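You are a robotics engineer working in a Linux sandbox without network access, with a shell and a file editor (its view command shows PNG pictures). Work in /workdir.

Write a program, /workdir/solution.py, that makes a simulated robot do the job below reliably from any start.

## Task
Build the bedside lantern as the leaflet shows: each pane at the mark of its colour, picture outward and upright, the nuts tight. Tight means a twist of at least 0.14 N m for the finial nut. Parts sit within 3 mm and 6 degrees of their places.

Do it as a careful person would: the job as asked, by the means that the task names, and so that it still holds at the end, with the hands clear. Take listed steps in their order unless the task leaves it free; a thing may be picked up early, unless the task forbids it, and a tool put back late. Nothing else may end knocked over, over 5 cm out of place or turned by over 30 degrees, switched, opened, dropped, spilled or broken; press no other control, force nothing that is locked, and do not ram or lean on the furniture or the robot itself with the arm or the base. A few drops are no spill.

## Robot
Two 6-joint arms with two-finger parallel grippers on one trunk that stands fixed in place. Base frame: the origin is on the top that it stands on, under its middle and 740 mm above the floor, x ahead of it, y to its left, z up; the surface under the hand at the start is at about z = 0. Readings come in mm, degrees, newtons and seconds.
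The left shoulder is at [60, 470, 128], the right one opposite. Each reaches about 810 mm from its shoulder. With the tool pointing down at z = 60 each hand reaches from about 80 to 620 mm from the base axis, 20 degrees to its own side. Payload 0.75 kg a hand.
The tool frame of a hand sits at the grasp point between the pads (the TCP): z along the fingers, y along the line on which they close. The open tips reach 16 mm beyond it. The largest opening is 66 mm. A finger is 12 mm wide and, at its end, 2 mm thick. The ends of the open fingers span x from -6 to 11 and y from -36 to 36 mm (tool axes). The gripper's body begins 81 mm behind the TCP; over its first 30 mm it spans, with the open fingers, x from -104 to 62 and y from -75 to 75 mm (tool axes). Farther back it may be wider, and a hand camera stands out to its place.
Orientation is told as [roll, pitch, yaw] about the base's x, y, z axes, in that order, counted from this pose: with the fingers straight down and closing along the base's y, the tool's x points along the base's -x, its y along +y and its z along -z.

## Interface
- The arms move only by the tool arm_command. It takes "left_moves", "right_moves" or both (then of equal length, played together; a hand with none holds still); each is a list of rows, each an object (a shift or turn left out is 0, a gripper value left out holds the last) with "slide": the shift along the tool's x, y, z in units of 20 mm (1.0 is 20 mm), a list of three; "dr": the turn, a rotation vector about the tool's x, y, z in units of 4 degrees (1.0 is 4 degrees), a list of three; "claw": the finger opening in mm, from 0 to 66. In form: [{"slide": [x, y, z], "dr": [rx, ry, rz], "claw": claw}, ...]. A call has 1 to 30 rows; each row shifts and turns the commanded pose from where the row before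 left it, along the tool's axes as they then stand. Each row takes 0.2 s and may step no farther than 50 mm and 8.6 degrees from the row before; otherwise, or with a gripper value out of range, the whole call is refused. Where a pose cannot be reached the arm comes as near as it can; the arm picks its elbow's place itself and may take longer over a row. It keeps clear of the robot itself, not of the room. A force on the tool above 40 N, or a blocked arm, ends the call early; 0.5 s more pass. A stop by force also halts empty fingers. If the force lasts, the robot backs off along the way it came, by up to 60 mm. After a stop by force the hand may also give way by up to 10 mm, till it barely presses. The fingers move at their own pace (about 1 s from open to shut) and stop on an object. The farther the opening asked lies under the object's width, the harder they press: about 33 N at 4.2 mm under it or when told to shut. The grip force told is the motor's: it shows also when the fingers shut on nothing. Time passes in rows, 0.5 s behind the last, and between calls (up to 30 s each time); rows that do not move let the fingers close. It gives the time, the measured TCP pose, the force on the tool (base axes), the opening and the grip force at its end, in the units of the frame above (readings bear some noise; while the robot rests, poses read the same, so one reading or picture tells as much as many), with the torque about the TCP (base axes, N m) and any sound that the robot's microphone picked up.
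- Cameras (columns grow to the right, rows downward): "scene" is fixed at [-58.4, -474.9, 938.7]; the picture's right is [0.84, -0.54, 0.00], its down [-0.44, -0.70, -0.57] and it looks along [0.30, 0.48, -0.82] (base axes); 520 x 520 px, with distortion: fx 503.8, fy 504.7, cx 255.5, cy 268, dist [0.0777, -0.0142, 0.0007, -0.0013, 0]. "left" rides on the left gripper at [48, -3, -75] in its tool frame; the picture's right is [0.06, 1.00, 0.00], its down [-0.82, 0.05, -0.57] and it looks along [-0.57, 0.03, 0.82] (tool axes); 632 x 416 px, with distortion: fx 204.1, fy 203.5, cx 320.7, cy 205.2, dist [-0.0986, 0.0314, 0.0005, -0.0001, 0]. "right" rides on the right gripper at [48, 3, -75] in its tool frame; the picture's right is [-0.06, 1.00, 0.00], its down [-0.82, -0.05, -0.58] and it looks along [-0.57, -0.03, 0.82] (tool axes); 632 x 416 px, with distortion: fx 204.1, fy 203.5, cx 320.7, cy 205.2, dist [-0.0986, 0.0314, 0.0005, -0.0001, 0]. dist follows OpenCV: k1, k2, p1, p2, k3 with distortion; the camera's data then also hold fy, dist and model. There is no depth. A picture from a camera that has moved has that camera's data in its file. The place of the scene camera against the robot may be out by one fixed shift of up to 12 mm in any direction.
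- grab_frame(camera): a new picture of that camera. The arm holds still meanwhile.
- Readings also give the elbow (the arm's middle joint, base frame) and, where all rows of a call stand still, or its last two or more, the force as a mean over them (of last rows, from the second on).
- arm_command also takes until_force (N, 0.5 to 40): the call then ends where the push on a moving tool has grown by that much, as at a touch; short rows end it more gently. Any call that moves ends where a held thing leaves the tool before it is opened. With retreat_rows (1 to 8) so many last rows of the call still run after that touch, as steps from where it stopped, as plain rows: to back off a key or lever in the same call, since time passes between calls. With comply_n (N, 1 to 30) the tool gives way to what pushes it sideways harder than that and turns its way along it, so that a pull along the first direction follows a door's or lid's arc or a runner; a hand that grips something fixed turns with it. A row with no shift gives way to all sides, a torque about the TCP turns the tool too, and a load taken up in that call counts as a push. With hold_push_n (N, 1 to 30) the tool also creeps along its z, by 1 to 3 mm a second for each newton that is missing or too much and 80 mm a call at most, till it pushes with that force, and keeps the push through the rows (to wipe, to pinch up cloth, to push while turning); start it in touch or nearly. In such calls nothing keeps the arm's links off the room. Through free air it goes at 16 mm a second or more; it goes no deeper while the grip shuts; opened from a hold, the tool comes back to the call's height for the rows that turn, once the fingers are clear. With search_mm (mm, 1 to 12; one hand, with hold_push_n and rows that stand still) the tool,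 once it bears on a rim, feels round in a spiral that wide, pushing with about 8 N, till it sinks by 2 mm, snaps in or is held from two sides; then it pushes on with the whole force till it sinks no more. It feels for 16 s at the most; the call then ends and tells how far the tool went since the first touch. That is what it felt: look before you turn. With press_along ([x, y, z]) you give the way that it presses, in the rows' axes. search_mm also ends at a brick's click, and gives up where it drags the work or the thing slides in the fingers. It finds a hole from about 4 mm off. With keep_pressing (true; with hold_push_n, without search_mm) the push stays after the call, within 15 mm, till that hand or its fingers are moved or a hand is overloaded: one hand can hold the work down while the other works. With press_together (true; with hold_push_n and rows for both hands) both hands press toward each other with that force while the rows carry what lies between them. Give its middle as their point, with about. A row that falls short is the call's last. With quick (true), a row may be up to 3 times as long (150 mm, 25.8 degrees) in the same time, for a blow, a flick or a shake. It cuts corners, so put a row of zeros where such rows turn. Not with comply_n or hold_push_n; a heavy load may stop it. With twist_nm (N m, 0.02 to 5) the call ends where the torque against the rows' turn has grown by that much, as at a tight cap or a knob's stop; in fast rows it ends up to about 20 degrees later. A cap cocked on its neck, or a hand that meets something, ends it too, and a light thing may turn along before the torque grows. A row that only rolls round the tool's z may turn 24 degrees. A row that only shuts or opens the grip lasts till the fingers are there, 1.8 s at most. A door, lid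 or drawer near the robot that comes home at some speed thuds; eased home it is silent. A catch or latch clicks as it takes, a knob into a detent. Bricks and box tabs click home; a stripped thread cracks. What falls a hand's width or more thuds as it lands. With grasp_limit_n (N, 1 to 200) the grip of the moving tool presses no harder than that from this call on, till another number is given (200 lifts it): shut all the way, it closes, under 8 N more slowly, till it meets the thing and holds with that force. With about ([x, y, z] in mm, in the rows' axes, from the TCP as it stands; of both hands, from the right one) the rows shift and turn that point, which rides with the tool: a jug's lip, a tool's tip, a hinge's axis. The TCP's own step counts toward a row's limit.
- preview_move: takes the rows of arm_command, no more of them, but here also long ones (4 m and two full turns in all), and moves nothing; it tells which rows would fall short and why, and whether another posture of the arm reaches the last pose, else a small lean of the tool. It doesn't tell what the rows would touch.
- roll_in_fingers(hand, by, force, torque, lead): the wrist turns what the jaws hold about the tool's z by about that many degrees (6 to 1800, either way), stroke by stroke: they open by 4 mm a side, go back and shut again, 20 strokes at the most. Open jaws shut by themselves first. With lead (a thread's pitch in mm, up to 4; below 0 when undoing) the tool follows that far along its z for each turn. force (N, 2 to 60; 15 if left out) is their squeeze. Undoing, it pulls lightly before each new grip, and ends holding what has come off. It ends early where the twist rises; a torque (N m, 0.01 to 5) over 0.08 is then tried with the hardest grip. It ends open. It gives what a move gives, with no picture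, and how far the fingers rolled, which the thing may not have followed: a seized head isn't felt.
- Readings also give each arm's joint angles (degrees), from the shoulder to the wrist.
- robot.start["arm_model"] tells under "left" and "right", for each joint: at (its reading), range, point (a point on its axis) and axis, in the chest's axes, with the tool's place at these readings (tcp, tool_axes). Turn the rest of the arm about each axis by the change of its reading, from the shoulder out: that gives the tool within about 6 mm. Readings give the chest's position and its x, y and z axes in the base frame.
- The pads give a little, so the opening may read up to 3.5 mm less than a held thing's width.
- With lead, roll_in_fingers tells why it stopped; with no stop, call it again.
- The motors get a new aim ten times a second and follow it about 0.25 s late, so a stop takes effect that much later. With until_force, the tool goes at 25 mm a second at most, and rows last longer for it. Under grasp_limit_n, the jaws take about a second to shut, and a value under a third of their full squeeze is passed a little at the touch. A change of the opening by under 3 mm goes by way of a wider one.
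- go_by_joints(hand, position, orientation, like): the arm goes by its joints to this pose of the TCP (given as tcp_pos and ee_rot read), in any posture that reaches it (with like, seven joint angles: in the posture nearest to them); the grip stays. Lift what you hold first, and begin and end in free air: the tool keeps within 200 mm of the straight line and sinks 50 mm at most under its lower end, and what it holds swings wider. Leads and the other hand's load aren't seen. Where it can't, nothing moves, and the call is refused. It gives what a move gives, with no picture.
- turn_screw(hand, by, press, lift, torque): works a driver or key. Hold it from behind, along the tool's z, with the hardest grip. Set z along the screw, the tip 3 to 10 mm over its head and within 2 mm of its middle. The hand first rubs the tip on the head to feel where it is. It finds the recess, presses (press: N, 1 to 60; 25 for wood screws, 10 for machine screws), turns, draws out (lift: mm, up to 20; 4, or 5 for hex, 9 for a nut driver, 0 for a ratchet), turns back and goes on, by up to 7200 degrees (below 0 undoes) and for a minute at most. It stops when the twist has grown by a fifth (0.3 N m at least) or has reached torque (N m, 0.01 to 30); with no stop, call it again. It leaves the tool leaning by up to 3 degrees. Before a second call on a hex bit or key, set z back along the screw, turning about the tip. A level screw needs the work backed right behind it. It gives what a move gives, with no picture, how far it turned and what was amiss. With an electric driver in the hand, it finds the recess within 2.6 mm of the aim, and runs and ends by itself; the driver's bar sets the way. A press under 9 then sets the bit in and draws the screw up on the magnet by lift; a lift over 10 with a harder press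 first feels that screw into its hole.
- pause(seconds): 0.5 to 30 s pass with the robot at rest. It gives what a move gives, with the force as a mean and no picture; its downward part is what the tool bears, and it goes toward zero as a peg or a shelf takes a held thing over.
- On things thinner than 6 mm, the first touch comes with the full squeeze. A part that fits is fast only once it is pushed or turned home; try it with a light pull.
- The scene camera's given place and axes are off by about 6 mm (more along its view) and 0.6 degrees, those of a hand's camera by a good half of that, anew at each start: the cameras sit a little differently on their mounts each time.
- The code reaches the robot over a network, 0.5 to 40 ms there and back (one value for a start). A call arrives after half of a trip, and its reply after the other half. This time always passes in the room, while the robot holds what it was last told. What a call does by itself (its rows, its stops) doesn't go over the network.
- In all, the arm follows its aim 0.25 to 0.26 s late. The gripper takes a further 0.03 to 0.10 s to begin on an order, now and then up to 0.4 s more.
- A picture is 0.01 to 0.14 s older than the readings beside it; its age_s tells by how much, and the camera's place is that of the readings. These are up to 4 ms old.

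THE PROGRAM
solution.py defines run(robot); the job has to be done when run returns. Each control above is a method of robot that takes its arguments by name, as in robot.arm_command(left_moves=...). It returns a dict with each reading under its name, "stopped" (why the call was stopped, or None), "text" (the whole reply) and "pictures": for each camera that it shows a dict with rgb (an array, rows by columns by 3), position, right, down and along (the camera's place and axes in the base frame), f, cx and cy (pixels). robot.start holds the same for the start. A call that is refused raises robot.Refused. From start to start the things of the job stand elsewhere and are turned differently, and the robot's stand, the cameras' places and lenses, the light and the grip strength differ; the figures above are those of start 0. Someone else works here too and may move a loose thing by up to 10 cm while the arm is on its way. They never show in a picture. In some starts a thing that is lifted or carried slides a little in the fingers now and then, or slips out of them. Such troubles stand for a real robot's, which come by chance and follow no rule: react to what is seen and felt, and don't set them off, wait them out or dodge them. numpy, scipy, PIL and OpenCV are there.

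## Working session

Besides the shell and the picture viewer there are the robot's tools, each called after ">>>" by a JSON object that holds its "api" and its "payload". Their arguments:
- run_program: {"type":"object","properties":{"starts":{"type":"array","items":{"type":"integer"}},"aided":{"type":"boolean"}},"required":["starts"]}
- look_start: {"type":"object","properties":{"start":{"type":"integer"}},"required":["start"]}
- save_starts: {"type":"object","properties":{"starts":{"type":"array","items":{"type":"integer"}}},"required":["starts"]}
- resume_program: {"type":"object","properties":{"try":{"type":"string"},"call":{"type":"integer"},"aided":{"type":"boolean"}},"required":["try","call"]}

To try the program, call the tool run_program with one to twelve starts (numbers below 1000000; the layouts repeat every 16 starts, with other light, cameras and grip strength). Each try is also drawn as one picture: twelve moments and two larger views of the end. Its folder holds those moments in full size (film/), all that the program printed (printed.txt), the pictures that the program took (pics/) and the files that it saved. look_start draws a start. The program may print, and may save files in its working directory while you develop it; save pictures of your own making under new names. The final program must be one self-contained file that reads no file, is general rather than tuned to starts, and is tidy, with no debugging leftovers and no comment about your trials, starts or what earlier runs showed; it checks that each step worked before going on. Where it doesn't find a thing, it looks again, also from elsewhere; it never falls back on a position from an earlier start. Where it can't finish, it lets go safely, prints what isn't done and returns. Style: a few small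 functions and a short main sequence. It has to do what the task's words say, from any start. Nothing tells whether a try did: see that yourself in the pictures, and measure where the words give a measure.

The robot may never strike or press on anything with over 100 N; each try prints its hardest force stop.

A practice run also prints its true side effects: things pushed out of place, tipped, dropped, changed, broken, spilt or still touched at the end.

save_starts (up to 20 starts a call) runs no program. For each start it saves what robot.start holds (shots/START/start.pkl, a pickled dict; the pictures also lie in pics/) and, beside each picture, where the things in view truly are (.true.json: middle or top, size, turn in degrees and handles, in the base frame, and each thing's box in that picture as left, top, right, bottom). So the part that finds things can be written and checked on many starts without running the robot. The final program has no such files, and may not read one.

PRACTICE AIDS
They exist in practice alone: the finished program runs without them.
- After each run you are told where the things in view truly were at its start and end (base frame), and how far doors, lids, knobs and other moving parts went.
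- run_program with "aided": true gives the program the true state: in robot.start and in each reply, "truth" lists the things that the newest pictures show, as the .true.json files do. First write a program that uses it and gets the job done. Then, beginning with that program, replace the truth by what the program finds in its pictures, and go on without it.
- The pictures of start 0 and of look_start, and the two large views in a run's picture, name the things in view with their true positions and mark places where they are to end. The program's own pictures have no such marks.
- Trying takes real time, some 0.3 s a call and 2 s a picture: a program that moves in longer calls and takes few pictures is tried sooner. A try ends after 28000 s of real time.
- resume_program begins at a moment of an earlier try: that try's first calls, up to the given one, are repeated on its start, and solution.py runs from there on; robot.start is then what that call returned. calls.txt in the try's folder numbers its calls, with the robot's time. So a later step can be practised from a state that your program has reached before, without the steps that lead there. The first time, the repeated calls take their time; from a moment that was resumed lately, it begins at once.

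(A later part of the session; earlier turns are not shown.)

```bash
cd /workdir; cat src/e_look.py
```

```text
# ---------------------------------------------------------------- looking

def look(photo, things=None):
    """Updates the estimate from a photo. Gives the share of edges found for each thing in view."""
    eye, scene = photo.eye[:3, 3], photo.arm.scene
    things = things or [thing for thing in scene.things if thing.parent not in scene.things and thing.shape.radius > 50]
    ranges = {thing: norm(thing.world[:3, 3] - eye) / thing.shape.radius for thing in things}
    with photo.recalled():
        found = {thing: scene.measure(photo, thing) for thing in sorted(things, key=ranges.get) if ranges[thing] < 28}
    return {thing: share for thing, share in found.items() if share is not None}


PLAY_OF_BASE = {0: np.zeros(6), 0.04: (3, 3, 0.5, 0.7, 0.7, 2), 0.08: (7, 7, 1, 1.5, 1.5, 4), 0.16: (15, 15, 1, 1.5, 1.5, 10)}


def track(photo, base):
    """Measures the base, which may have slid or tipped as far as a better fit makes up for. Tells if it is seen."""
    scene, edges, best = base.scene, base.scene.visible_edges(photo, base, base.world), (0.5, np.zeros(6))
    with photo.recalled():
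        frame, cov = inv(photo.eye) @ base.world, scene.relation(photo.arm.camera, base)[1]
        for handicap, slack in PLAY_OF_BASE.items():
            if len(edges) > 120 and best[0] + handicap < 0.87:
                best = max(best, (fit_edges(photo, frame, edges, cov + spread(slack))[2] - handicap, slack), key=first)
        base.loosen(best[1])
        return (scene.measure(photo, base, edges, 0.5) or 0) >= 0.5


def measure_mount(photo):
    """Finds the camera's place on the gripper from the outline of the open fingers."""
    shares = np.linspace(0.05, 0.95, 12)[:, None]
    edges = np.vstack([np.stack([finger[a] + shares * (finger[b] - finger[a]), 0 * shares + (finger[b] - finger[a]) / 12], 1)
                       for finger in fingers(photo.gap) for a, b in ((0, 2), (1, 3), (0, 1))])
    return photo.arm.scene.measure(photo, photo.arm.tool, edges, 0.6)


def gaze(arm, target, azimuth, dip, distance, roll=0):
    """The tool pose at which the camera sees the target in the free part of its picture."""
    turn = pointing((0, 0, 0), azimuth, 90 - dip)
    eye = target - distance * turn[:3, 2]
    turn = turn @ pose(turn=roll * Z) @ pose(turn=10 * Y)
    return shifted(turn, eye - turn[:3, :3] @ arm.camera.local[:3, 3])


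def best_fit(photo, thing, guesses, slack):
    """Fits the thing from each of several poses. Gives the largest share of edges found, and that fit's pose."""
    eye, fits = photo.eye, [(0, guesses[0])]
    for guess in guesses:
        edges = thing.scene.visible_edges(photo, thing, guess)
        if len(edges) >= 12:
            step, _, found = fit_edges(photo, inv(eye) @ guess, edges, spread(slack))
            fits.append((found, nudged(guess, step)))
    return max(fits, key=first)


# ---------------------------------------------------------------- finding things by their colours

CELL = 3
GRID = np.stack(np.meshgrid(np.arange(-60, 680, CELL), np.arange(-560, 640, CELL), 0, indexing="ij"), -1)[:, :, 0]
MARKS = ("green", "blue", "red", "yellow")
COLOURS = {  # hue, its tolerance, least saturation, least and greatest brightness against the surroundings
    "green": (112, 30, 0.25, 0.25, 9), "blue": (218, 25, 0.2, 0.25, 9), "red": (5, 12, 0.5, 0.6, 9),
    "yellow": (44, 10, 0.55, 0.7, 9), "wood": (16, 16, 0.22, 0.08, 0.85), "brass": (41, 9, 0.55, 0.15, 9)}

POSTS_IN_JIG = [pose((-120, 140 + 66 * k, BOARD_TOP)) for k in range(4)]
PANES_IN_JIG = [pose((x, y, BOARD_TOP), -1.5 * Y) @ pose(turn=180 * Z) for x in (-20, 100) for y in (170, 305)]
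FRAME_IN_JIG = pose((65, -205, 21))
RACKS = Shape([moved(place, box((-8, -45, 0), (8, 45, 16))) for place in PANES_IN_JIG]
              + [moved(FRAME_IN_JIG, box((-75, -75, -12), (75, 75, -6)))], spacing=20)
POST_PLACES = np.array([place[:3, 3] for place in POSTS_IN_JIG])

PATTERNS = {  # colour, height, weight, and the points where to look for it
    BASE: [(colour, BOARD_TOP + BASE_TOP, weight, moved(pose(turn=90 * k * Z), points)) for k, colour in enumerate(MARKS)
           for weight, points in ((0.25, box((68, -15, 0), (72, 15, 0))[::2]), (-0.25, [(45, 0, 0), (95, 0, 0)]))],
    BOARD: [("wood", 29, 0.5, circle(57, 0, 8, FRAME_IN_JIG[:2, 3])), ("wood", 29, -0.25, circle(12, 0, 4, FRAME_IN_JIG[:2, 3])),
            ("wood", 29, -0.25, circle(105, 0, 8, FRAME_IN_JIG[:2, 3])),
            ("wood", 110, 0.5, POST_PLACES), ("wood", 110, -0.5, POST_PLACES + 33 * Y)],
    ROOF: [("wood", 16, 0.6, circle(42, 0, 4)), ("wood", 16, -0.6, circle(62, 0, 8)), ("brass", 40, 0.5, circle(3, 0, 4))],
    CANDLE: [("white", 38, 2, circle(11, 0, 8)), ("white", 38, -2, circle(34, 0, 12))],
    FRAME: [("wood", 20, 1, circle(57, 0, 8)), ("wood", 20, -0.5, circle(12, 0, 4)), ("wood", 20, -0.5, circle(105, 0, 8))],
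    POST: [("wood", height, weight, circle(radius, 0, 4)) for height in (60, 110) for weight, radius in ((0.5, 4), (-0.5, 30))],
    NUT: [("brass", 15, 1, circle(4, 0, 4)), ("brass", 15, -1, circle(24, 0, 8))],
    "lying post": [("wood", 24, 1, [(x, 0, 0) for x in range(-48, 49, 16)]), ("wood", 24, -0.6, box((-40, -30, 0), (40, 30, 0))),
                   ("wood", 24, -0.4, [(-78, 0, 0), (78, 0, 0)])],
}
PATTERN_YAWS = {BASE: range(0, 360, 6), BOARD: range(-10, 11, 2), ROOF: range(0, 90, 10), FRAME: range(0, 90, 6),
                "lying post": range(0, 180, 6)}


def coloured(photo, colour):
    """How much each pixel has of this colour."""
    hue, saturation, value = cv2.split(cv2.cvtColor(photo.rgb.astype(np.float32), cv2.COLOR_RGB2HSV))
    value = value / np.percentile(value[photo.free > 0], 80)
    if colour == "white":
        return np.float32(value * (1 - saturation)).clip(0.5)
    middle, tolerance, least, darkest, brightest = COLOURS[colour]
    return np.float32((abs((hue - middle + 180) % 360 - 180) < tolerance) & (saturation > least)
                      & (darkest < value) & (value < brightest))


def plan_view(photos, colour, height):
    """For each cell of the grid, how much of this colour the photos show at this height over it."""
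    total, views = 0.03 * (colour == "white"), 0.05
    for photo in photos:
        points = moved(inv(photo.eye), GRID + height * Z)
        weight = photo.shows(points) * np.minimum(1, (380 / norm(points, axis=-1)) ** 3)
        total += weight * cv2.remap(coloured(photo, colour), np.float32(photo.pixels(points)), None, cv2.INTER_LINEAR)
        views += weight
    view = np.float32(total / views)
    return cv2.GaussianBlur(cv2.dilate(view, np.ones((3, 3))) if colour in MARKS else view, (0, 0), 0.8)


def spot(photos, shape, penalty=0, level=0):
    """The score and the pose on the table, or at a level over it, at which a shape's pattern of colours fits best."""
    keys = {(colour, height) for colour, height, _, _ in PATTERNS[shape]}
    views = {(colour, height): plan_view(photos, colour, height + level) for colour, height in keys}
    options = []
    for yaw in PATTERN_YAWS.get(shape, [0]):
        score = sum(weight / len(points) * np.roll(views[colour, height], -cells, (0, 1))
                    for colour, height, weight, points in PATTERNS[shape]
                    for cells in (moved(pose(turn=yaw * Z), points)[:, :2] / CELL).round().astype(int)) - penalty
        cell = np.unravel_index(score.argmax(), score.shape)
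        options.append((score[cell], pose(GRID[cell] + level * Z, yaw * Z)))
    return max(options, key=first)


def taken(scene, sought=None, height=20):
    """The cells of the grid on which other things stand."""
    placed = [(thing.shape, thing.world) for thing in scene.things if sought not in (thing, thing.parent)] + scene.fixtures
    return sum(shape.distances(moved(inv(place), GRID + height * Z)) < (14 if shape is NUT else 10) for shape, place in placed) > 0


def on_floor(scene, place):
    return shifted(place, scene.floor(place[:3, 3]) * Z)


# ---------------------------------------------------------------- taking stock

SURVEY = (  # for the right arm: the point looked at, azimuth, dip, distance and roll
    (280, 20, 65, 50, 380, 0), (280, 20, 90, 45, 380, 60), (280, 20, 45, 48, 380, 80), (280, 10, 42, 55, 380, 0),
    (280, 20, 65, 42, 400, -70), (280, 20, 95, 50, 380, -50), (280, -40, 65, 65, 330, 0), (140, -60, 100, 65, 340, 0),
    (420, -230, 30, 65, 330, 0), (430, -400, 5, 65, 330, 0), (250, -330, 40, 85, 320, 0))
PANE_HUES = {"green": 90, "blue": 200, "red": 22, "yellow": 47}


def survey(arms):
    """Photos of the whole table from both hands."""
    photos = []
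    for arm in arms:
        arm.other.park()
        for x, y, azimuth, dip, distance, roll in SURVEY:
            with contextlib.suppress(Mishap):
                arm.travel(gaze(arm, (x, -arm.side * y, 20), -arm.side * azimuth, dip, distance, -arm.side * roll), 66)
                photos.append(arm.photo())
                measure_mount(photos[-1])
    return photos


def find_base(photos, base):
    """Finds the base by its four marks, and ties each photo that shows it well to it."""
    sightings = sorted(((*spot([photo], BASE), photo) for photo in photos), key=first, reverse=True)
    base.put(base.scene.table, shifted(sightings[0][1], BOARD_TOP * Z), (40, 40, 3, 2, 2, 10))
    tied = 0
    for _, rough, photo in sightings[:16]:
        found, frame = best_fit(photo, base, [shifted(rough, BOARD_TOP * Z)], (6, 6, 12, 3, 3, 3))
        if found > 0.65:
            base.scene.hint(photo, base, frame, (2, 2, 3, 1, 1, 1))
            look(photo)
            tied += 1
    return tied >= 2


def pane_hue(photos, pane):
    """The usual hue along the border of a pane's face."""
    face = np.array([(0, y, z) for y in (-38, 38) for z in range(35, 110, 10)] + [(0, y, 105) for y in range(-30, 31, 10)])
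    pixels = []
    for photo in photos:
        points, eye = moved(pane.world, face), photo.eye
        for other in pane.scene.things:
            if other is not pane:
                points = points[~other.shape.hides(moved(inv(other.world), points), moved(inv(other.world), eye[:3, 3]))]
        points = moved(inv(eye), points)
        columns, rows = photo.pixels(points[photo.shows(points)]).round().astype(int).T
        pixels += list(photo.rgb[rows, columns])
    return np.median((cv2.cvtColor(np.float32([pixels]), cv2.COLOR_RGB2HSV)[0, :, 0] + 40) % 360) - 40


def find_jig(photos, scene):
    """Finds the board on which the posts, the panes and the top frame stand ready, and tells the panes apart."""
    score, board = spot(photos, BOARD)
    if score < 0.4:
        raise Failure("the posts and the top frame are not to be seen")
    jig = Node(scene, scene.table, board, (4, 4, 0.3, 0.05, 0.05, 1))
    posts = [Node(scene, jig, place, (1, 1, 0.3, 0.3, 0.3, 1), POST, "post") for place in POSTS_IN_JIG]
    panes = [Node(scene, jig, place, (1, 1, 0.3, 0.3, 1, 1), PANE, "pane") for place in PANES_IN_JIG]
    frame = Node(scene, jig, FRAME_IN_JIG, (1, 1, 0.3, 0.3, 0.3, 1), FRAME, "top frame")
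    for part in posts + panes:
        part.depth = 16
    for photo in photos:
        look(photo)
    scene.board = jig.world
    scene.fixtures += [(shape, jig.world) for shape in (BOARD, RACKS, LEAFLET)]
    hues = {pane: pane_hue(photos, pane) for pane in panes}
    panes = min(itertools.permutations(panes),
                key=lambda order: sum((hues[pane] - PANE_HUES[colour]) ** 2 for pane, colour in zip(order, MARKS)))
    for pane, colour in zip(panes, MARKS):
        pane.name = colour + " pane"
    return posts, panes, frame


def find_loose(photos, scene, shape, name):
    return Node(scene, scene.table, on_floor(scene, spot(photos, shape, taken(scene))[1]), ASKEW, shape, name)


def photos_of(arm, target, distance):
    """Photos of a point from up to three sides."""
    outward, photos = heading(target - arm.root[:3, 3]), []
    for turn in (-50, 50, 0):
        for share, back, dip in itertools.product((1, 0.5), (0, 50, 120), (50, 65, 35, 80) if turn else (70, 55, 40, 85)):
            view = gaze(arm, target, outward + turn * share, dip, distance + back)
            if arm.reaches(view) and arm.clearance(arm.solve(view), 66, alone=True) > 20:
                arm.travel(view, 66)
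                photos.append(arm.photo())
                break
    return photos


def joint_fit(photos, thing, frame, cov):
    """Fits the thing to several photos at once. Gives the share of edges found in each that shows it, and the pose."""
    for scale in (1, 0.6, 0.3):
        views = [(photo, inv(photo.eye) @ frame, thing.scene.visible_edges(photo, thing, frame)) for photo in photos]
        views = [view for view in views if len(view[2]) >= 12]
        if views:
            frame = nudged(frame, coarse_step(views, cov * scale ** 2))
    return [best_fit(view[0], thing, [frame], (0.6, 0.6, 0.6, 0.3, 0.3, 0.3))[0] for view in views], frame


def lying(height, lean, middle):
    return [pose(height * Z, yaw * Z) @ pose(turn=lean * Y) @ pose(-middle * Z) for yaw in range(0, 360, 20)]


SNUG, LEVEL, ASKEW = (0.6, 0.6, 0.6, 0.5, 0.5, 0.5), (3, 3, 3, 0.3, 0.3, 6), (5, 5, 5, 7, 7, 6)
TURNED = [pose(turn=yaw * Z) for yaw in range(0, 90, 15)]
STANDING = {CANDLE: [pose()], NUT: [pose()], ROOF: TURNED, FRAME: TURNED, POST: TURNED}
FALLEN = {CANDLE: lying(19, 90, 20), NUT: lying(10, 116, 9), POST: lying(11, 90, 60)}


def fit_at(photos, thing, guess):
    """Tries the ways in which the thing may stand or lie at this place. Gives the best one's score, pose and slack."""
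    shape, fits = thing.shape, []
    ground = pose((*moved(guess, shape.middle)[:2], moved(guess, shape.points)[:, 2].min()))
    standing = [ground @ attitude for attitude in STANDING.get(shape, ())]
    fallen = [ground @ attitude for attitude in FALLEN.get(shape, ())]
    others = [(other.shape, other.world) for other in thing.scene.things if other.shape is shape and other is not thing]
    for frames, slack, bonus in (([guess, *standing, *fallen], ASKEW, 0), (standing, LEVEL, 0.07)):
        for shares, frame in (joint_fit(photos, thing, frame, spread(slack)) for frame in frames):
            possible = len(shares) > 1 and gap_among([(shape, frame)], others) > -3
            fits.append((np.mean(shares) + bonus if possible else 0, frame, slack))
    return max(fits, key=first)


def whereabouts(photos, thing, barred):
    """Poses at which the photos suggest that a thing has got to: on the table or, for a nut, on the top frame."""
    scene = thing.scene
    patterns = [POST, "lying post"] if thing.shape is POST else [thing.shape] if thing.shape in PATTERNS else []
    places = [on_floor(scene, spot(photos, pattern, barred | taken(scene, thing))[1]) for pattern in patterns]
    for frame in (other.world for other in scene.things if other.shape is FRAME and thing.shape is NUT):
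        level = frame[2, 3] + FRAME_HEIGHT
        beyond = FRAME.distances(moved(inv(frame), GRID + level * Z)) > 2
        score, place = spot(photos, NUT, barred | beyond | taken(scene, thing, level + 12), level - BOARD_TOP / 2)
        places += [shifted(place, BOARD_TOP / 2 * Z)] * int(score > 0.3)
    return places


def inspect(arms, thing):
    """Looks closely at the thing's supposed place and around it, and finds how it stands or lies. Tells if it is there."""
    scene, middle = thing.scene, moved(thing.world, thing.shape.middle)
    arm = min(arms, key=lambda arm: arm.range_to(pose(middle)))
    photos = photos_of(arm, middle, 150 + thing.shape.radius)
    for photo in photos if thing.parent.shape is BASE else ():
        track(photo, thing.parent)
    found, frame, slack = fit_at(photos, thing, thing.world)
    for place in whereabouts(photos, thing, norm((GRID - middle)[..., :2], axis=-1) > 130) if found < 0.85 else ():
        spotted = fit_at(photos, thing, place)
        if spotted[0] > found + 0.07:
            found, frame, slack = spotted
    if found < 0.52:
        return False
    if norm(frame[:3, 3] - thing.world[:3, 3]) > 7:
        thing.parent, thing.depth = scene.table, 0
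    thing.put(thing.parent, inv(thing.parent.world) @ frame, np.divide(slack, 3), thing.depth)
    for photo in photos:
        look(photo, [thing])
    return True


def locate(arms, thing):
    """Finds the thing where it is supposed to be or, failing that, anywhere on the table."""
    if inspect(arms, thing):
        return
    photos, barred = survey(arms), np.zeros(GRID.shape[:2], bool)
    for _ in range(3):
        for place in whereabouts(photos, thing, barred):
            thing.put(thing.scene.table, place, ASKEW)
            if inspect(arms, thing):
                return
            barred |= norm((GRID - place[:3, 3])[..., :2], axis=-1) < 30
    raise Failure(f"the {thing.name} is not to be found")
```

```bash
cd /workdir; cat src/a_geometry.py src/b_shapes.py; cat devtools.py
```

```text
"""Builds the bedside lantern: candle, posts, panes, top frame, nuts and roof on the base.

The hand cameras find the parts by colour and then follow them by their edges. One Kalman filter holds
the poses of all parts and the errors of both arms, so each picture also calibrates the arm that took it.
Lengths are in mm and angles in degrees; a pose is a 4 x 4 matrix.
"""
import contextlib
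import functools
import itertools
import math
import operator

import cv2
import numpy as np
from numpy.linalg import inv, norm
from scipy.spatial import ConvexHull
from scipy.spatial.transform import Rotation

RAD = math.pi / 180
X, Y, Z = np.eye(3)
first = operator.itemgetter(0)


class Failure(Exception):
    """The job cannot be finished."""


class Mishap(Failure):
    """A step went wrong, but may be tried again."""


# ---------------------------------------------------------------- geometry

def pose(shift=(0, 0, 0), turn=(0, 0, 0)):
    result = np.eye(4)
    result[:3, :3] = cv2.Rodrigues(np.array(turn, float) * RAD)[0]
    result[:3, 3] = shift
    return result


def unpose(frame):
    """Shift and rotation vector of a pose, as six numbers."""
    return np.r_[frame[:3, 3], Rotation.from_matrix(frame[:3, :3]).as_rotvec(degrees=True)]


def nudged(frame, step):
    return frame @ pose(step[:3], step[3:])


def shifted(frame, shift):
    return pose(shift) @ frame


def between(start, end, share):
    return nudged(start, share * unpose(inv(start) @ end))


def moved(frame, points):
    return np.asarray(points, float) @ frame[:3, :3].T + frame[:3, 3]


def unit(vectors):
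    return vectors / (norm(vectors, axis=-1, keepdims=True) + 1e-12)


def heading(vector):
    return math.degrees(math.atan2(vector[1], vector[0]))


def tilt(frame):
    return math.degrees(math.acos(np.clip(frame[2, 2], -1, 1)))


def adjoint(frame):
    """Turns a small step in the frame's own axes into a twist in its parent's axes."""
    axes = frame[:3, :3]
    return np.block([[axes, np.cross(frame[:3, 3], axes.T).T * RAD], [np.zeros((3, 3)), axes]])


def spread(slack):
    return np.diag(np.square(slack))


def pointing(place, yaw, lean=0, bank=0):
    """Tool pose with the fingers down, leaning forward along the yaw and banked to the side."""
    return pose(place, yaw * Z) @ pose(turn=(180 - lean) * Y) @ pose(turn=bank * X)


# ---------------------------------------------------------------- kinematics

UPPER_ARM, FOREARM, HAND = 305.94, 300.0, 199.7
LINKS = ((0, Z), (0, Y), (UPPER_ARM, Y), (0, Z), (FOREARM, Y), (0, Z))
LOWEST = np.array([-170, -85, 16, -150, 18, -168])
HIGHEST = np.array([170, 76, 158, 150, 121, 168])


def joint_frames(root, angles):
    """The frames of the six joints, and last that of the tool."""
    frames = []
    for (length, axis), angle in zip(LINKS, angles):
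        root = root @ pose(length * Z, angle * axis)
        frames.append(root)
    return frames + [root @ pose(HAND * Z)]


def joint_angles(root, tool, least_bend=0):
    """Inverse kinematics, elbow up. Out of reach, the elbow comes out with the least bend."""
    tool = inv(root) @ tool
    wrist = tool[:3, 3] - HAND * tool[:3, 2]
    cosine = (wrist @ wrist - UPPER_ARM ** 2 - FOREARM ** 2) / (2 * UPPER_ARM * FOREARM)
    elbow = math.acos(np.clip(cosine, -1, math.cos(least_bend * RAD)))
    shoulder = (math.atan2(norm(wrist[:2]), wrist[2])
                - math.atan2(FOREARM * math.sin(elbow), UPPER_ARM + FOREARM * math.cos(elbow)))
    rest = inv(pose(turn=heading(wrist) * Z) @ pose(turn=(shoulder + elbow) / RAD * Y)) @ tool
    return np.array([heading(wrist), shoulder / RAD, elbow / RAD,
                     heading(rest[:2, 2]), tilt(rest), heading(rest[2, :2] * (-1, 1))])


# ---------------------------------------------------------------- shapes

def box(low, high):
    return np.array(list(itertools.product(*zip(low, high))), float)


def circle(radius, height, corners=24, centre=(0, 0)):
    angles = (np.arange(corners) + 0.5) * 2 * math.pi / corners
    return np.c_[centre[0] + radius * np.cos(angles), centre[1] + radius * np.sin(angles), np.full(corners, height)]


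def lathe(profile, corners=24, centre=(0, 0)):
    return np.vstack([circle(radius, height, corners, centre) for radius, height in profile])


def rectangle(low, high, height):
    return box((*low, height), (*high, height))[[0, 2, 6, 4]]


def fourfold(*parts):
    return [moved(pose(turn=90 * k * Z), part) for k in range(4) for part in parts]


class Shape:
    """Convex solids and loops drawn on their top faces, with sample points along all edges."""

    def __init__(self, solids, loops=(), spacing=3.0):
        self.solids, self.planes, edges = solids, [], []
        for corners in solids:
            hull = ConvexHull(corners)
            self.planes.append(np.unique(hull.equations.round(5), axis=0))
            for i, neighbours in enumerate(hull.neighbors):
                for j in neighbours[neighbours > i]:
                    faces = hull.equations[[i, j], :3]
                    if faces[0] @ faces[1] < 0.9999:
                        edges.append((*corners[np.intersect1d(hull.simplices[i], hull.simplices[j])], *faces))
        edges += [(a, b, Z, Z) for loop in loops for a, b in zip(loop, np.roll(loop, 1, axis=0))]
        rows = []
        for a, b, one, other in edges:
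            count = math.ceil(norm(b - a) / spacing)
            rows += [(a + (b - a) * (k + 0.5) / count, (b - a) / count, one, other) for k in range(count)]
        self.samples = np.array(rows)
        bend = (self.samples[:, 2] * self.samples[:, 3]).sum(1)
        self.sharp = (bend < 0.75) | (bend > 0.9999)
        corners = np.vstack(solids)
        self.middle = (corners.min(0) + corners.max(0)) / 2
        self.radius = norm(corners - self.middle, axis=1).max()
        points = np.vstack([corners, self.samples[:, 0]])
        self.points = points[np.unique((points / 5).round(), axis=0, return_index=True)[1]]

    def edges(self, eye):
        """Points and steps along the outline and the sharp edges that face an eye."""
        front = ((eye - self.samples[:, :1]) * self.samples[:, 2:]).sum(2) > 0
        return self.samples[(front[:, 0] != front[:, 1]) | (front[:, 0] & self.sharp), :2]

    def hides(self, points, eye):
        hidden, rays = np.zeros(len(points), bool), unit(points - eye)
        if not np.any(norm(np.cross(self.middle - eye, rays), axis=1) < self.radius):
            return hidden
        for planes in self.planes:
            near = points @ planes[:, :3].T + planes[:, 3] + 0.2
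            rate = planes[:, :3] @ eye + planes[:, 3] + 0.2 - near + 1e-9
            crossing = -near / rate
            hidden |= np.where(rate < 0, crossing, 0).max(1).clip(0) < np.where(rate > 0, crossing, 1).min(1).clip(None, 1)
        return hidden

    def distances(self, points):
        return np.min([(points @ planes[:, :3].T + planes[:, 3]).max(-1) for planes in self.planes], axis=0)


def gap_between(one, here, other, there):
    """A lower bound for the distance between two placed shapes; below zero where they overlap."""
    apart = norm(moved(here, one.middle) - moved(there, other.middle)) - one.radius - other.radius
    if apart > 50:
        return apart
    relative = inv(there) @ here
    return min(other.distances(moved(relative, one.points)).min(), one.distances(moved(inv(relative), other.points)).min())


def gap_among(these, those):
    return min((gap_between(*one, *other) for one in these for other in those), default=np.inf)


BOARD_TOP, BASE_TOP, ROD_TOP, PITCH, SOCKET = 9, 22, 154, 55, 18
POST_HEIGHT, PANE_HEIGHT, FRAME_HEIGHT, NUT_SINK, THREAD = 120, 115, 8, 3.3, 0.87
FRAME_SEAT = SOCKET + POST_HEIGHT
FRAME_TOP = FRAME_SEAT + FRAME_HEIGHT
ROD = lathe([(2.1, BASE_TOP), (2.1, ROD_TOP)], 12, (PITCH, PITCH))
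BASE = Shape([box((-80, -80, 0), (80, 80, BASE_TOP)), *fourfold(ROD)],
             fourfold(rectangle((64.9, -25.4), (74.9, 25.4), BASE_TOP)), 4)
POST = Shape([box((-11, -11, 0), (11, 11, POST_HEIGHT))],
             [circle(2.8, POST_HEIGHT, 12), *fourfold(rectangle((6.7, -2), (11, 2), POST_HEIGHT))])
PANE = Shape([box((-1.5, -48, 0), (1.5, 48, PANE_HEIGHT))])
FRAME = Shape([box((-75, -75, 0), (75, 75, FRAME_HEIGHT))],
              [rectangle((-34, -34), (34, 34), FRAME_HEIGHT), *fourfold(circle(2.8, FRAME_HEIGHT, 12, (PITCH, PITCH)))])
NUT = Shape([lathe([(9.8, 0), (9.8, 12.7), (2.2, 24)])], spacing=2)
CANDLE = Shape([lathe([(19, 0), (19, 38)]), lathe([(2, 38), (4.3, 45), (0.8, 58)], 12)])
ROOF = Shape([box((-33, -33, 0), (33, 33, 6)), np.vstack([box((-40, -40, 6), (40, 40, 10)), rectangle((-4, -4), (4, 4), 28)]),
              lathe([(6, 28), (6, 43), (4.8, 44)], 12)])

FINGER = np.array([(8.8, 0.25, 16.5), (-1.15, -0.12, 15.5), (15.2, 17.5, -19), (-18.5, 4.74, -31)])


def fingers(gap):
    return [(FINGER + gap / 2 * Y) * (1, side, 1) for side in (1, -1)]


@functools.lru_cache(None)
def jaws(gap):
    finger = np.vstack([rectangle((-2, 0), (9.5, 2.5), 16.5), box((-27, 0, -68), (27, 24, -35))]) + gap / 2 * Y
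    return Shape([finger, finger * (1, -1, 1)], spacing=6)


HOUSING = Shape([box((-31, -81, -100), (31, 81, -64)), box((27, -16, -97), (67, 16, -68)),
                 box((-110, -27, -139), (-36, 27, -80)), box((-36, -36, -228), (36, 36, -97))], spacing=12)
ARM_TUBE = Shape([box((-38, -38, -30), (38, 38, FOREARM - 30))], spacing=25)
BOARD_SIZE = np.array([340, 780])
BOARD = Shape([box((*-BOARD_SIZE / 2, 0), (*BOARD_SIZE / 2, BOARD_TOP - 2))], spacing=500)
LEAFLET = Shape([np.vstack([rectangle((200, -215), (400, 215), 0), rectangle((372, -215), (378, 215), 275)])], spacing=20)
TABLE = Shape([box((-400, -900, -100), (900, 900, -2)), box((830, -900, 0), (930, 900, 900))], spacing=500)
MAST = Shape([lathe([(57, 0), (57, 45), (38, 100)], 12), np.vstack([circle(25, 100, 8), circle(35, 900, 8, (-290, 0))])], spacing=15)
ARM_FOOT = Shape([box((-105, -105, -128), (105, 105, -105)), lathe([(116, -128), (114, -40), (100, 45)], 16)], spacing=20)


import sys,pickle,json,time,glob,traceback
sys.path[:0]=['/workdir','/workdir/tools']
import main as M
from main import *
np.set_printoptions(suppress=True,linewidth=200,precision=2)
def draw(photo,things,sc=2,flip=True):
    s=photo.arm.scene; im=cv2.resize((255*(photo.rgb/255.)**.7).astype(np.uint8)[...,::-1],None,fx=sc,fy=sc,interpolation=cv2.INTER_CUBIC); eye=photo.eye
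    for t in things:
        E=s.visible_edges(photo,t,t.world)
        for u in photo.pixels(moved(inv(eye)@t.world,E[:,0])): cv2.circle(im,tuple(np.int32(((u+.5)*sc-.5)*16)),10,(0,255,0),-1,cv2.LINE_AA,4)
    return im[::-1,::-1].copy() if flip else im
class Fake:
    def __init__(s,i): s.start=pickle.load(open(f'/workdir/shots/{i}/start.pkl','rb'))
def sd(scene,a,b):
    e=inv(adjoint(a.world))@(a.twists()-b.twists()); return np.sqrt(np.diag(e@scene.cov@e.T))
TRUTH={}; RECORD=[None]; VARIANTS=[]
class Rec:
    """counts calls, so that a state can be saved for resume_program"""
    def __init__(s,robot,n=0): s.__dict__['r']=robot; s.__dict__['n']=[n]
    def __getattr__(s,k):
        if k in('start','Refused'): return getattr(s.r,k)
        def call(**kw):
            s.n[0]+=1; r=getattr(s.r,k)(**kw)
            if RECORD[0]: pickle.dump((k,kw,{a:b if a!='pictures' else {c:{e:f for e,f in d.items() if e!='rgb'} for c,d in b.items()} for a,b in r.items() if a not in('truth','text')}),RECORD[0]); RECORD[0].flush()
            if k=='grab_frame' and r.get('truth'): TRUTH['now']=r['truth']
            if k=='go_by_joints': log(s.n[0],'  go_by_joints',kw['hand'],r['stopped'],'clock',r['clock'])
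            return r
        return call
SHAPES={v:k for k,v in vars(M).items() if isinstance(v,Shape)}
def shape_named(n): return getattr(M,n) if isinstance(n,str) else jaws(n)
def save(name,robot,state):
    import copyreg
    copyreg.pickle(Rec,lambda o:(int,()))
    copyreg.pickle(Shape,lambda o:(shape_named,(SHAPES.get(o,66),)))
    for a in state['arms']: a.reply={k:v for k,v in a.reply.items() if k!='pictures'}
    pickle.dump(dict(state,n=robot.n[0]),open(name+'.pkl','wb')); log('saved',name,'at call',robot.n[0])
def load(path,robot=None):
    st=pickle.load(open(path,'rb'))
    for a in st['arms']: a.robot=robot
    if robot: robot.n[0]=st['n']
    return st
LOG=[None]
def log(*a):
    if LOG[0] is None: LOG[0]=open('log.txt','w')
    print(*a,file=LOG[0],flush=True)
def f1(v,n=1): return '['+' '.join(f'{x:.{n}f}' for x in v)+']'
def true_of(t):
    c=moved(t.world,t.shape.middle); T=[x for x in TRUTH.get('now',()) if x['name'].endswith(t.name.split()[-1])]
    if not T: return ''
    x=min(T,key=lambda x:norm(x['centre']-c)); return f"true{f1(x['centre'],0)}y{x.get('yaw')}t{x.get('tilt')} d{f1(x['centre']-c,0)}"
def hook(robot,st,pictures=True):
    look0,carry0,plan0,play0,inspect0,site0,bring0=M.look,M.move_along,M.plan,M.Arm.play,M.inspect,M.work_site,M.bring
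    def look(photo,things=None):
        sc=photo.arm.scene; before={t:inv(photo.eye)@t.world for t in sc.things}; r=look0(photo,things)
        log(robot.n[0],' look',photo.arm.name[0],*[f"{t.name.replace(' pane','')}:{v:.2f}/{norm(unpose(inv(before[t])@inv(photo.eye)@t.world)[:3]):.1f}" for t,v in r.items()])
        if pictures and 'parts' in st: cv2.imwrite(f'o{robot.n[0]:04d}{photo.arm.name[0]}.jpg',draw(photo,list(r)),[cv2.IMWRITE_JPEG_QUALITY,80])
        return r
    def carry(arm,thing,place,h):
        r=carry0(arm,thing,place,h); log(robot.n[0],'  along',round(h,1),'at',f1(place.offset(thing)),f1(unpose(inv(place.above(0))@thing.world)[3:]),'F',f1(arm.force,0),'gap',arm.gap,arm.reply['stopped'] or ''); return r
    def plan(arms,t,*a,**k):
        t0=time.process_time(); r=plan0(arms,t,*a,**k); lean=round(tilt(r[1].tool@pose(turn=180*Y)))*np.sign(r[1].tool[2,0])
        log(robot.n[0],'PLAN',t.name,f1(t.world[:3,3],0),r[0].name,'lean',lean,'effort',[round(easiest_hold(t,r[0],r[1],p)[0]) for p in r[2:4]],'to',f1(r[3].above(0)[:3,3],0),'last' if r[4] else 'STOP',round(time.process_time()-t0,1),'s'); return r
    def inspect(arms,t):
        r=inspect0(arms,t); log(robot.n[0],'INSPECT',t.name,r,f1(t.world[:3,3]),'tilt',round(tilt(t.world)),true_of(t)); return r
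    def site(arms,b):
        r=site0(arms,b); log('SITE',f1(r),'from',f1(unpose(b.world))); return r
    def bring(arms,base,t,*a,**k):
        r=bring0(arms,base,t,*a,**k); st['done']=st.get('done',0)+1; log(robot.n[0],'DONE',t.name,'t',arms[0].reply['clock'],'cpu',round(time.process_time()),'base',f1(unpose(base.world))); save('s%02d'%st['done'],robot,st); return r
    J=open('joints.txt','w')
    def play(arm,path,*a,**k):
        a0,q0=arm.aim,arm.joints.angles; r=play0(arm,path,*a,**k)
        print(robot.n[0],arm.name[0],len(path),f"{arm.reply['clock']:.1f}",'d',f1(arm.aim-a0,2),'lead',f1(arm.aim-arm.joints.angles,2),'q',f1(arm.joints.angles,0),'p',f1(arm.tool.world[:3,3]),'F',f1(arm.force,0),'M',f1(arm.reply[arm.name+'_moment'],2),'gap',arm.gap,arm.reply[arm.name+'_grip_force'],*[l for l in arm.reply['text'].split('\n') if not l.startswith(('left_','right_','clock','chest','left joints','right joints','stops so far'))],file=J,flush=True)
        if not r: log(robot.n[0],'STOPPED',arm.name,arm.reply['stopped'])
        return r
    M.look,M.move_along,M.plan,M.Arm.play,M.inspect,M.work_site,M.bring=look,carry,plan,play,inspect,site,bring
    for n in ('take_hold','set_down','release','watch','check_hold','tighten','slide_base','back_off','new_stroke'):
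        def wrap(f,n=n):
            def g(arm,*a,**k):
                try: r=f(arm,*a,**k)
                except Failure as e: log(robot.n[0],'MISHAP in',n,e); raise
                t=a[0]; log(robot.n[0],n.upper(),arm.name[0],'t',arm.reply['clock'],'gap',arm.gap,f1(arm.tool.world[:3,3]),*(['ecc',f1(moved(inv(arm.tool.world)@t.world,(0,0,12))),'lean',f1((inv(arm.tool.world)@t.world)[:2,2]/RAD),'rod',f1(t.world[:2,3]),'yaw %.1f'%unpose(t.parent.world)[5]] if n=='new_stroke' else []),*((f1(unpose(t.local@t.grasp.tool if t.parent is arm.tool else t.local)),true_of(t)) if isinstance(t,Node) else ())); return r
            return g
        setattr(M,n,wrap(getattr(M,n)))
    insert0,steer0,wiggle0=M.insert,M.Arm.steer,M.Arm.wiggle
    def insert(arm,t,place,aside):
        log(robot.n[0],'INSERT',t.name,arm.name[0],'aside',f1(aside)); r=insert0(arm,t,place,aside)
        log(robot.n[0],'INSERTED' if r else 'NOTIN',t.name,'depth',place.depth,'at',f1(place.offset(t)),f1(unpose(inv(place.above(0))@t.world)[3:]),true_of(t)); return r
    def steer(arm,local,target,*a):
        n=robot.n[0]; steer0(arm,local,target,*a); log(robot.n[0],'  steer',robot.n[0]-n,'moves, left',f1(unpose(inv(target)@arm.tool.world@local)))
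    def wiggle(arm):
        wiggle0(arm); log(robot.n[0],'  WIGGLE F',f1(arm.force,0))
    M.insert,M.Arm.steer,M.Arm.wiggle=insert,steer,wiggle
    track0,thread0,tighten0=M.track,M.on_thread,M.tighten
    def track(photo,base):
        b=base.world; m0=M.Scene.measure; got=[]
        M.Scene.measure=lambda *a,**k:got.append(m0(*a,**k)) or got[-1]
        r=track0(photo,base); M.Scene.measure=m0
        log(robot.n[0],' track',photo.arm.name[0],'%.2f'%(got[0] or 0),f1(unpose(inv(b)@base.world)),'tilt %.1f'%tilt(base.world))
        if pictures and (not r or sys._getframe(1).f_code.co_name!='<listcomp>' and sys._getframe(1).f_code.co_name!='observe'): cv2.imwrite(f't{robot.n[0]:04d}{photo.arm.name[0]}.jpg',draw(photo,[base]),[cv2.IMWRITE_JPEG_QUALITY,80])
        return r
    def on_thread(arm,seat,touch):
        r=thread0(arm,seat,touch); log(robot.n[0],'THREAD',r,'rise %.1f'%((arm.tool.world-arm.tool_at(touch))[:3,3]@seat.parent.world[:3,2]),'F',f1(arm.force,0)); return r
    def tighten(arm,nut,seat):
        log(robot.n[0],'VARIANT',round(arm.squeeze),0); return tighten0(arm,nut,seat)
    M.track,M.on_thread,M.tighten=track,on_thread,tighten
    stock0=M.take_stock
    def take_stock(arms):
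        st['arms']=arms; r=stock0(arms); st['base'],st['parts']=r; log(robot.n[0],'STOCK',*[t.name+f1(t.world[:3,3],0) for t in arms[0].scene.things]); save('s00',robot,st); return r
    M.take_stock=take_stock
@contextlib.contextmanager
def guard(robot,st):
    try: yield
    except Exception as e:
        tb=e.__traceback__; loc={}
        while tb:
            loc.update({k:v for k,v in tb.tb_frame.f_locals.items() if isinstance(v,(np.ndarray,Node,Arm,Grasp,Place,float))}); tb=tb.tb_next
        log(traceback.format_exc()); print('CRASH',repr(e)); save('crash',robot,dict(st,loc=loc))
def explain(a,way,claw=66):
    sc=a.scene; held=a.held
    for p,q_ in zip(way,way[1:]):
      for q in np.linspace(p,q_,6):
        body=a.body(q,claw); body+=[(t.shape,body[0][1]@t.local) for t in held]
        obs=[(t.shape,t.world,t.name) for t in sc.things if t not in held]+[(*f,SHAPES[f[0]]) for i,f in enumerate(sc.fixtures)]+[(*b,'other') for b in a.other.body(a.other.joints.angles,a.other.gap)]
        g=sorted((round(gap_between(*b,*o[:2])),i,o[2]) for o in obs for i,b in enumerate(body))
        print(f1(body[0][1][:3,3],0),f1(q,0),g[:3])
def full(robot):
    RECORD[0]=open('replies.pkl','wb'); pickle.dump(robot.start,RECORD[0]); open('main_copy.txt','w').write(open('/workdir/main.py').read())
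    robot=Rec(robot); st={}; hook(robot,st)
    with guard(robot,st): M.run(robot)
    log('END',robot.n[0],'cpu',round(time.process_time()))
```

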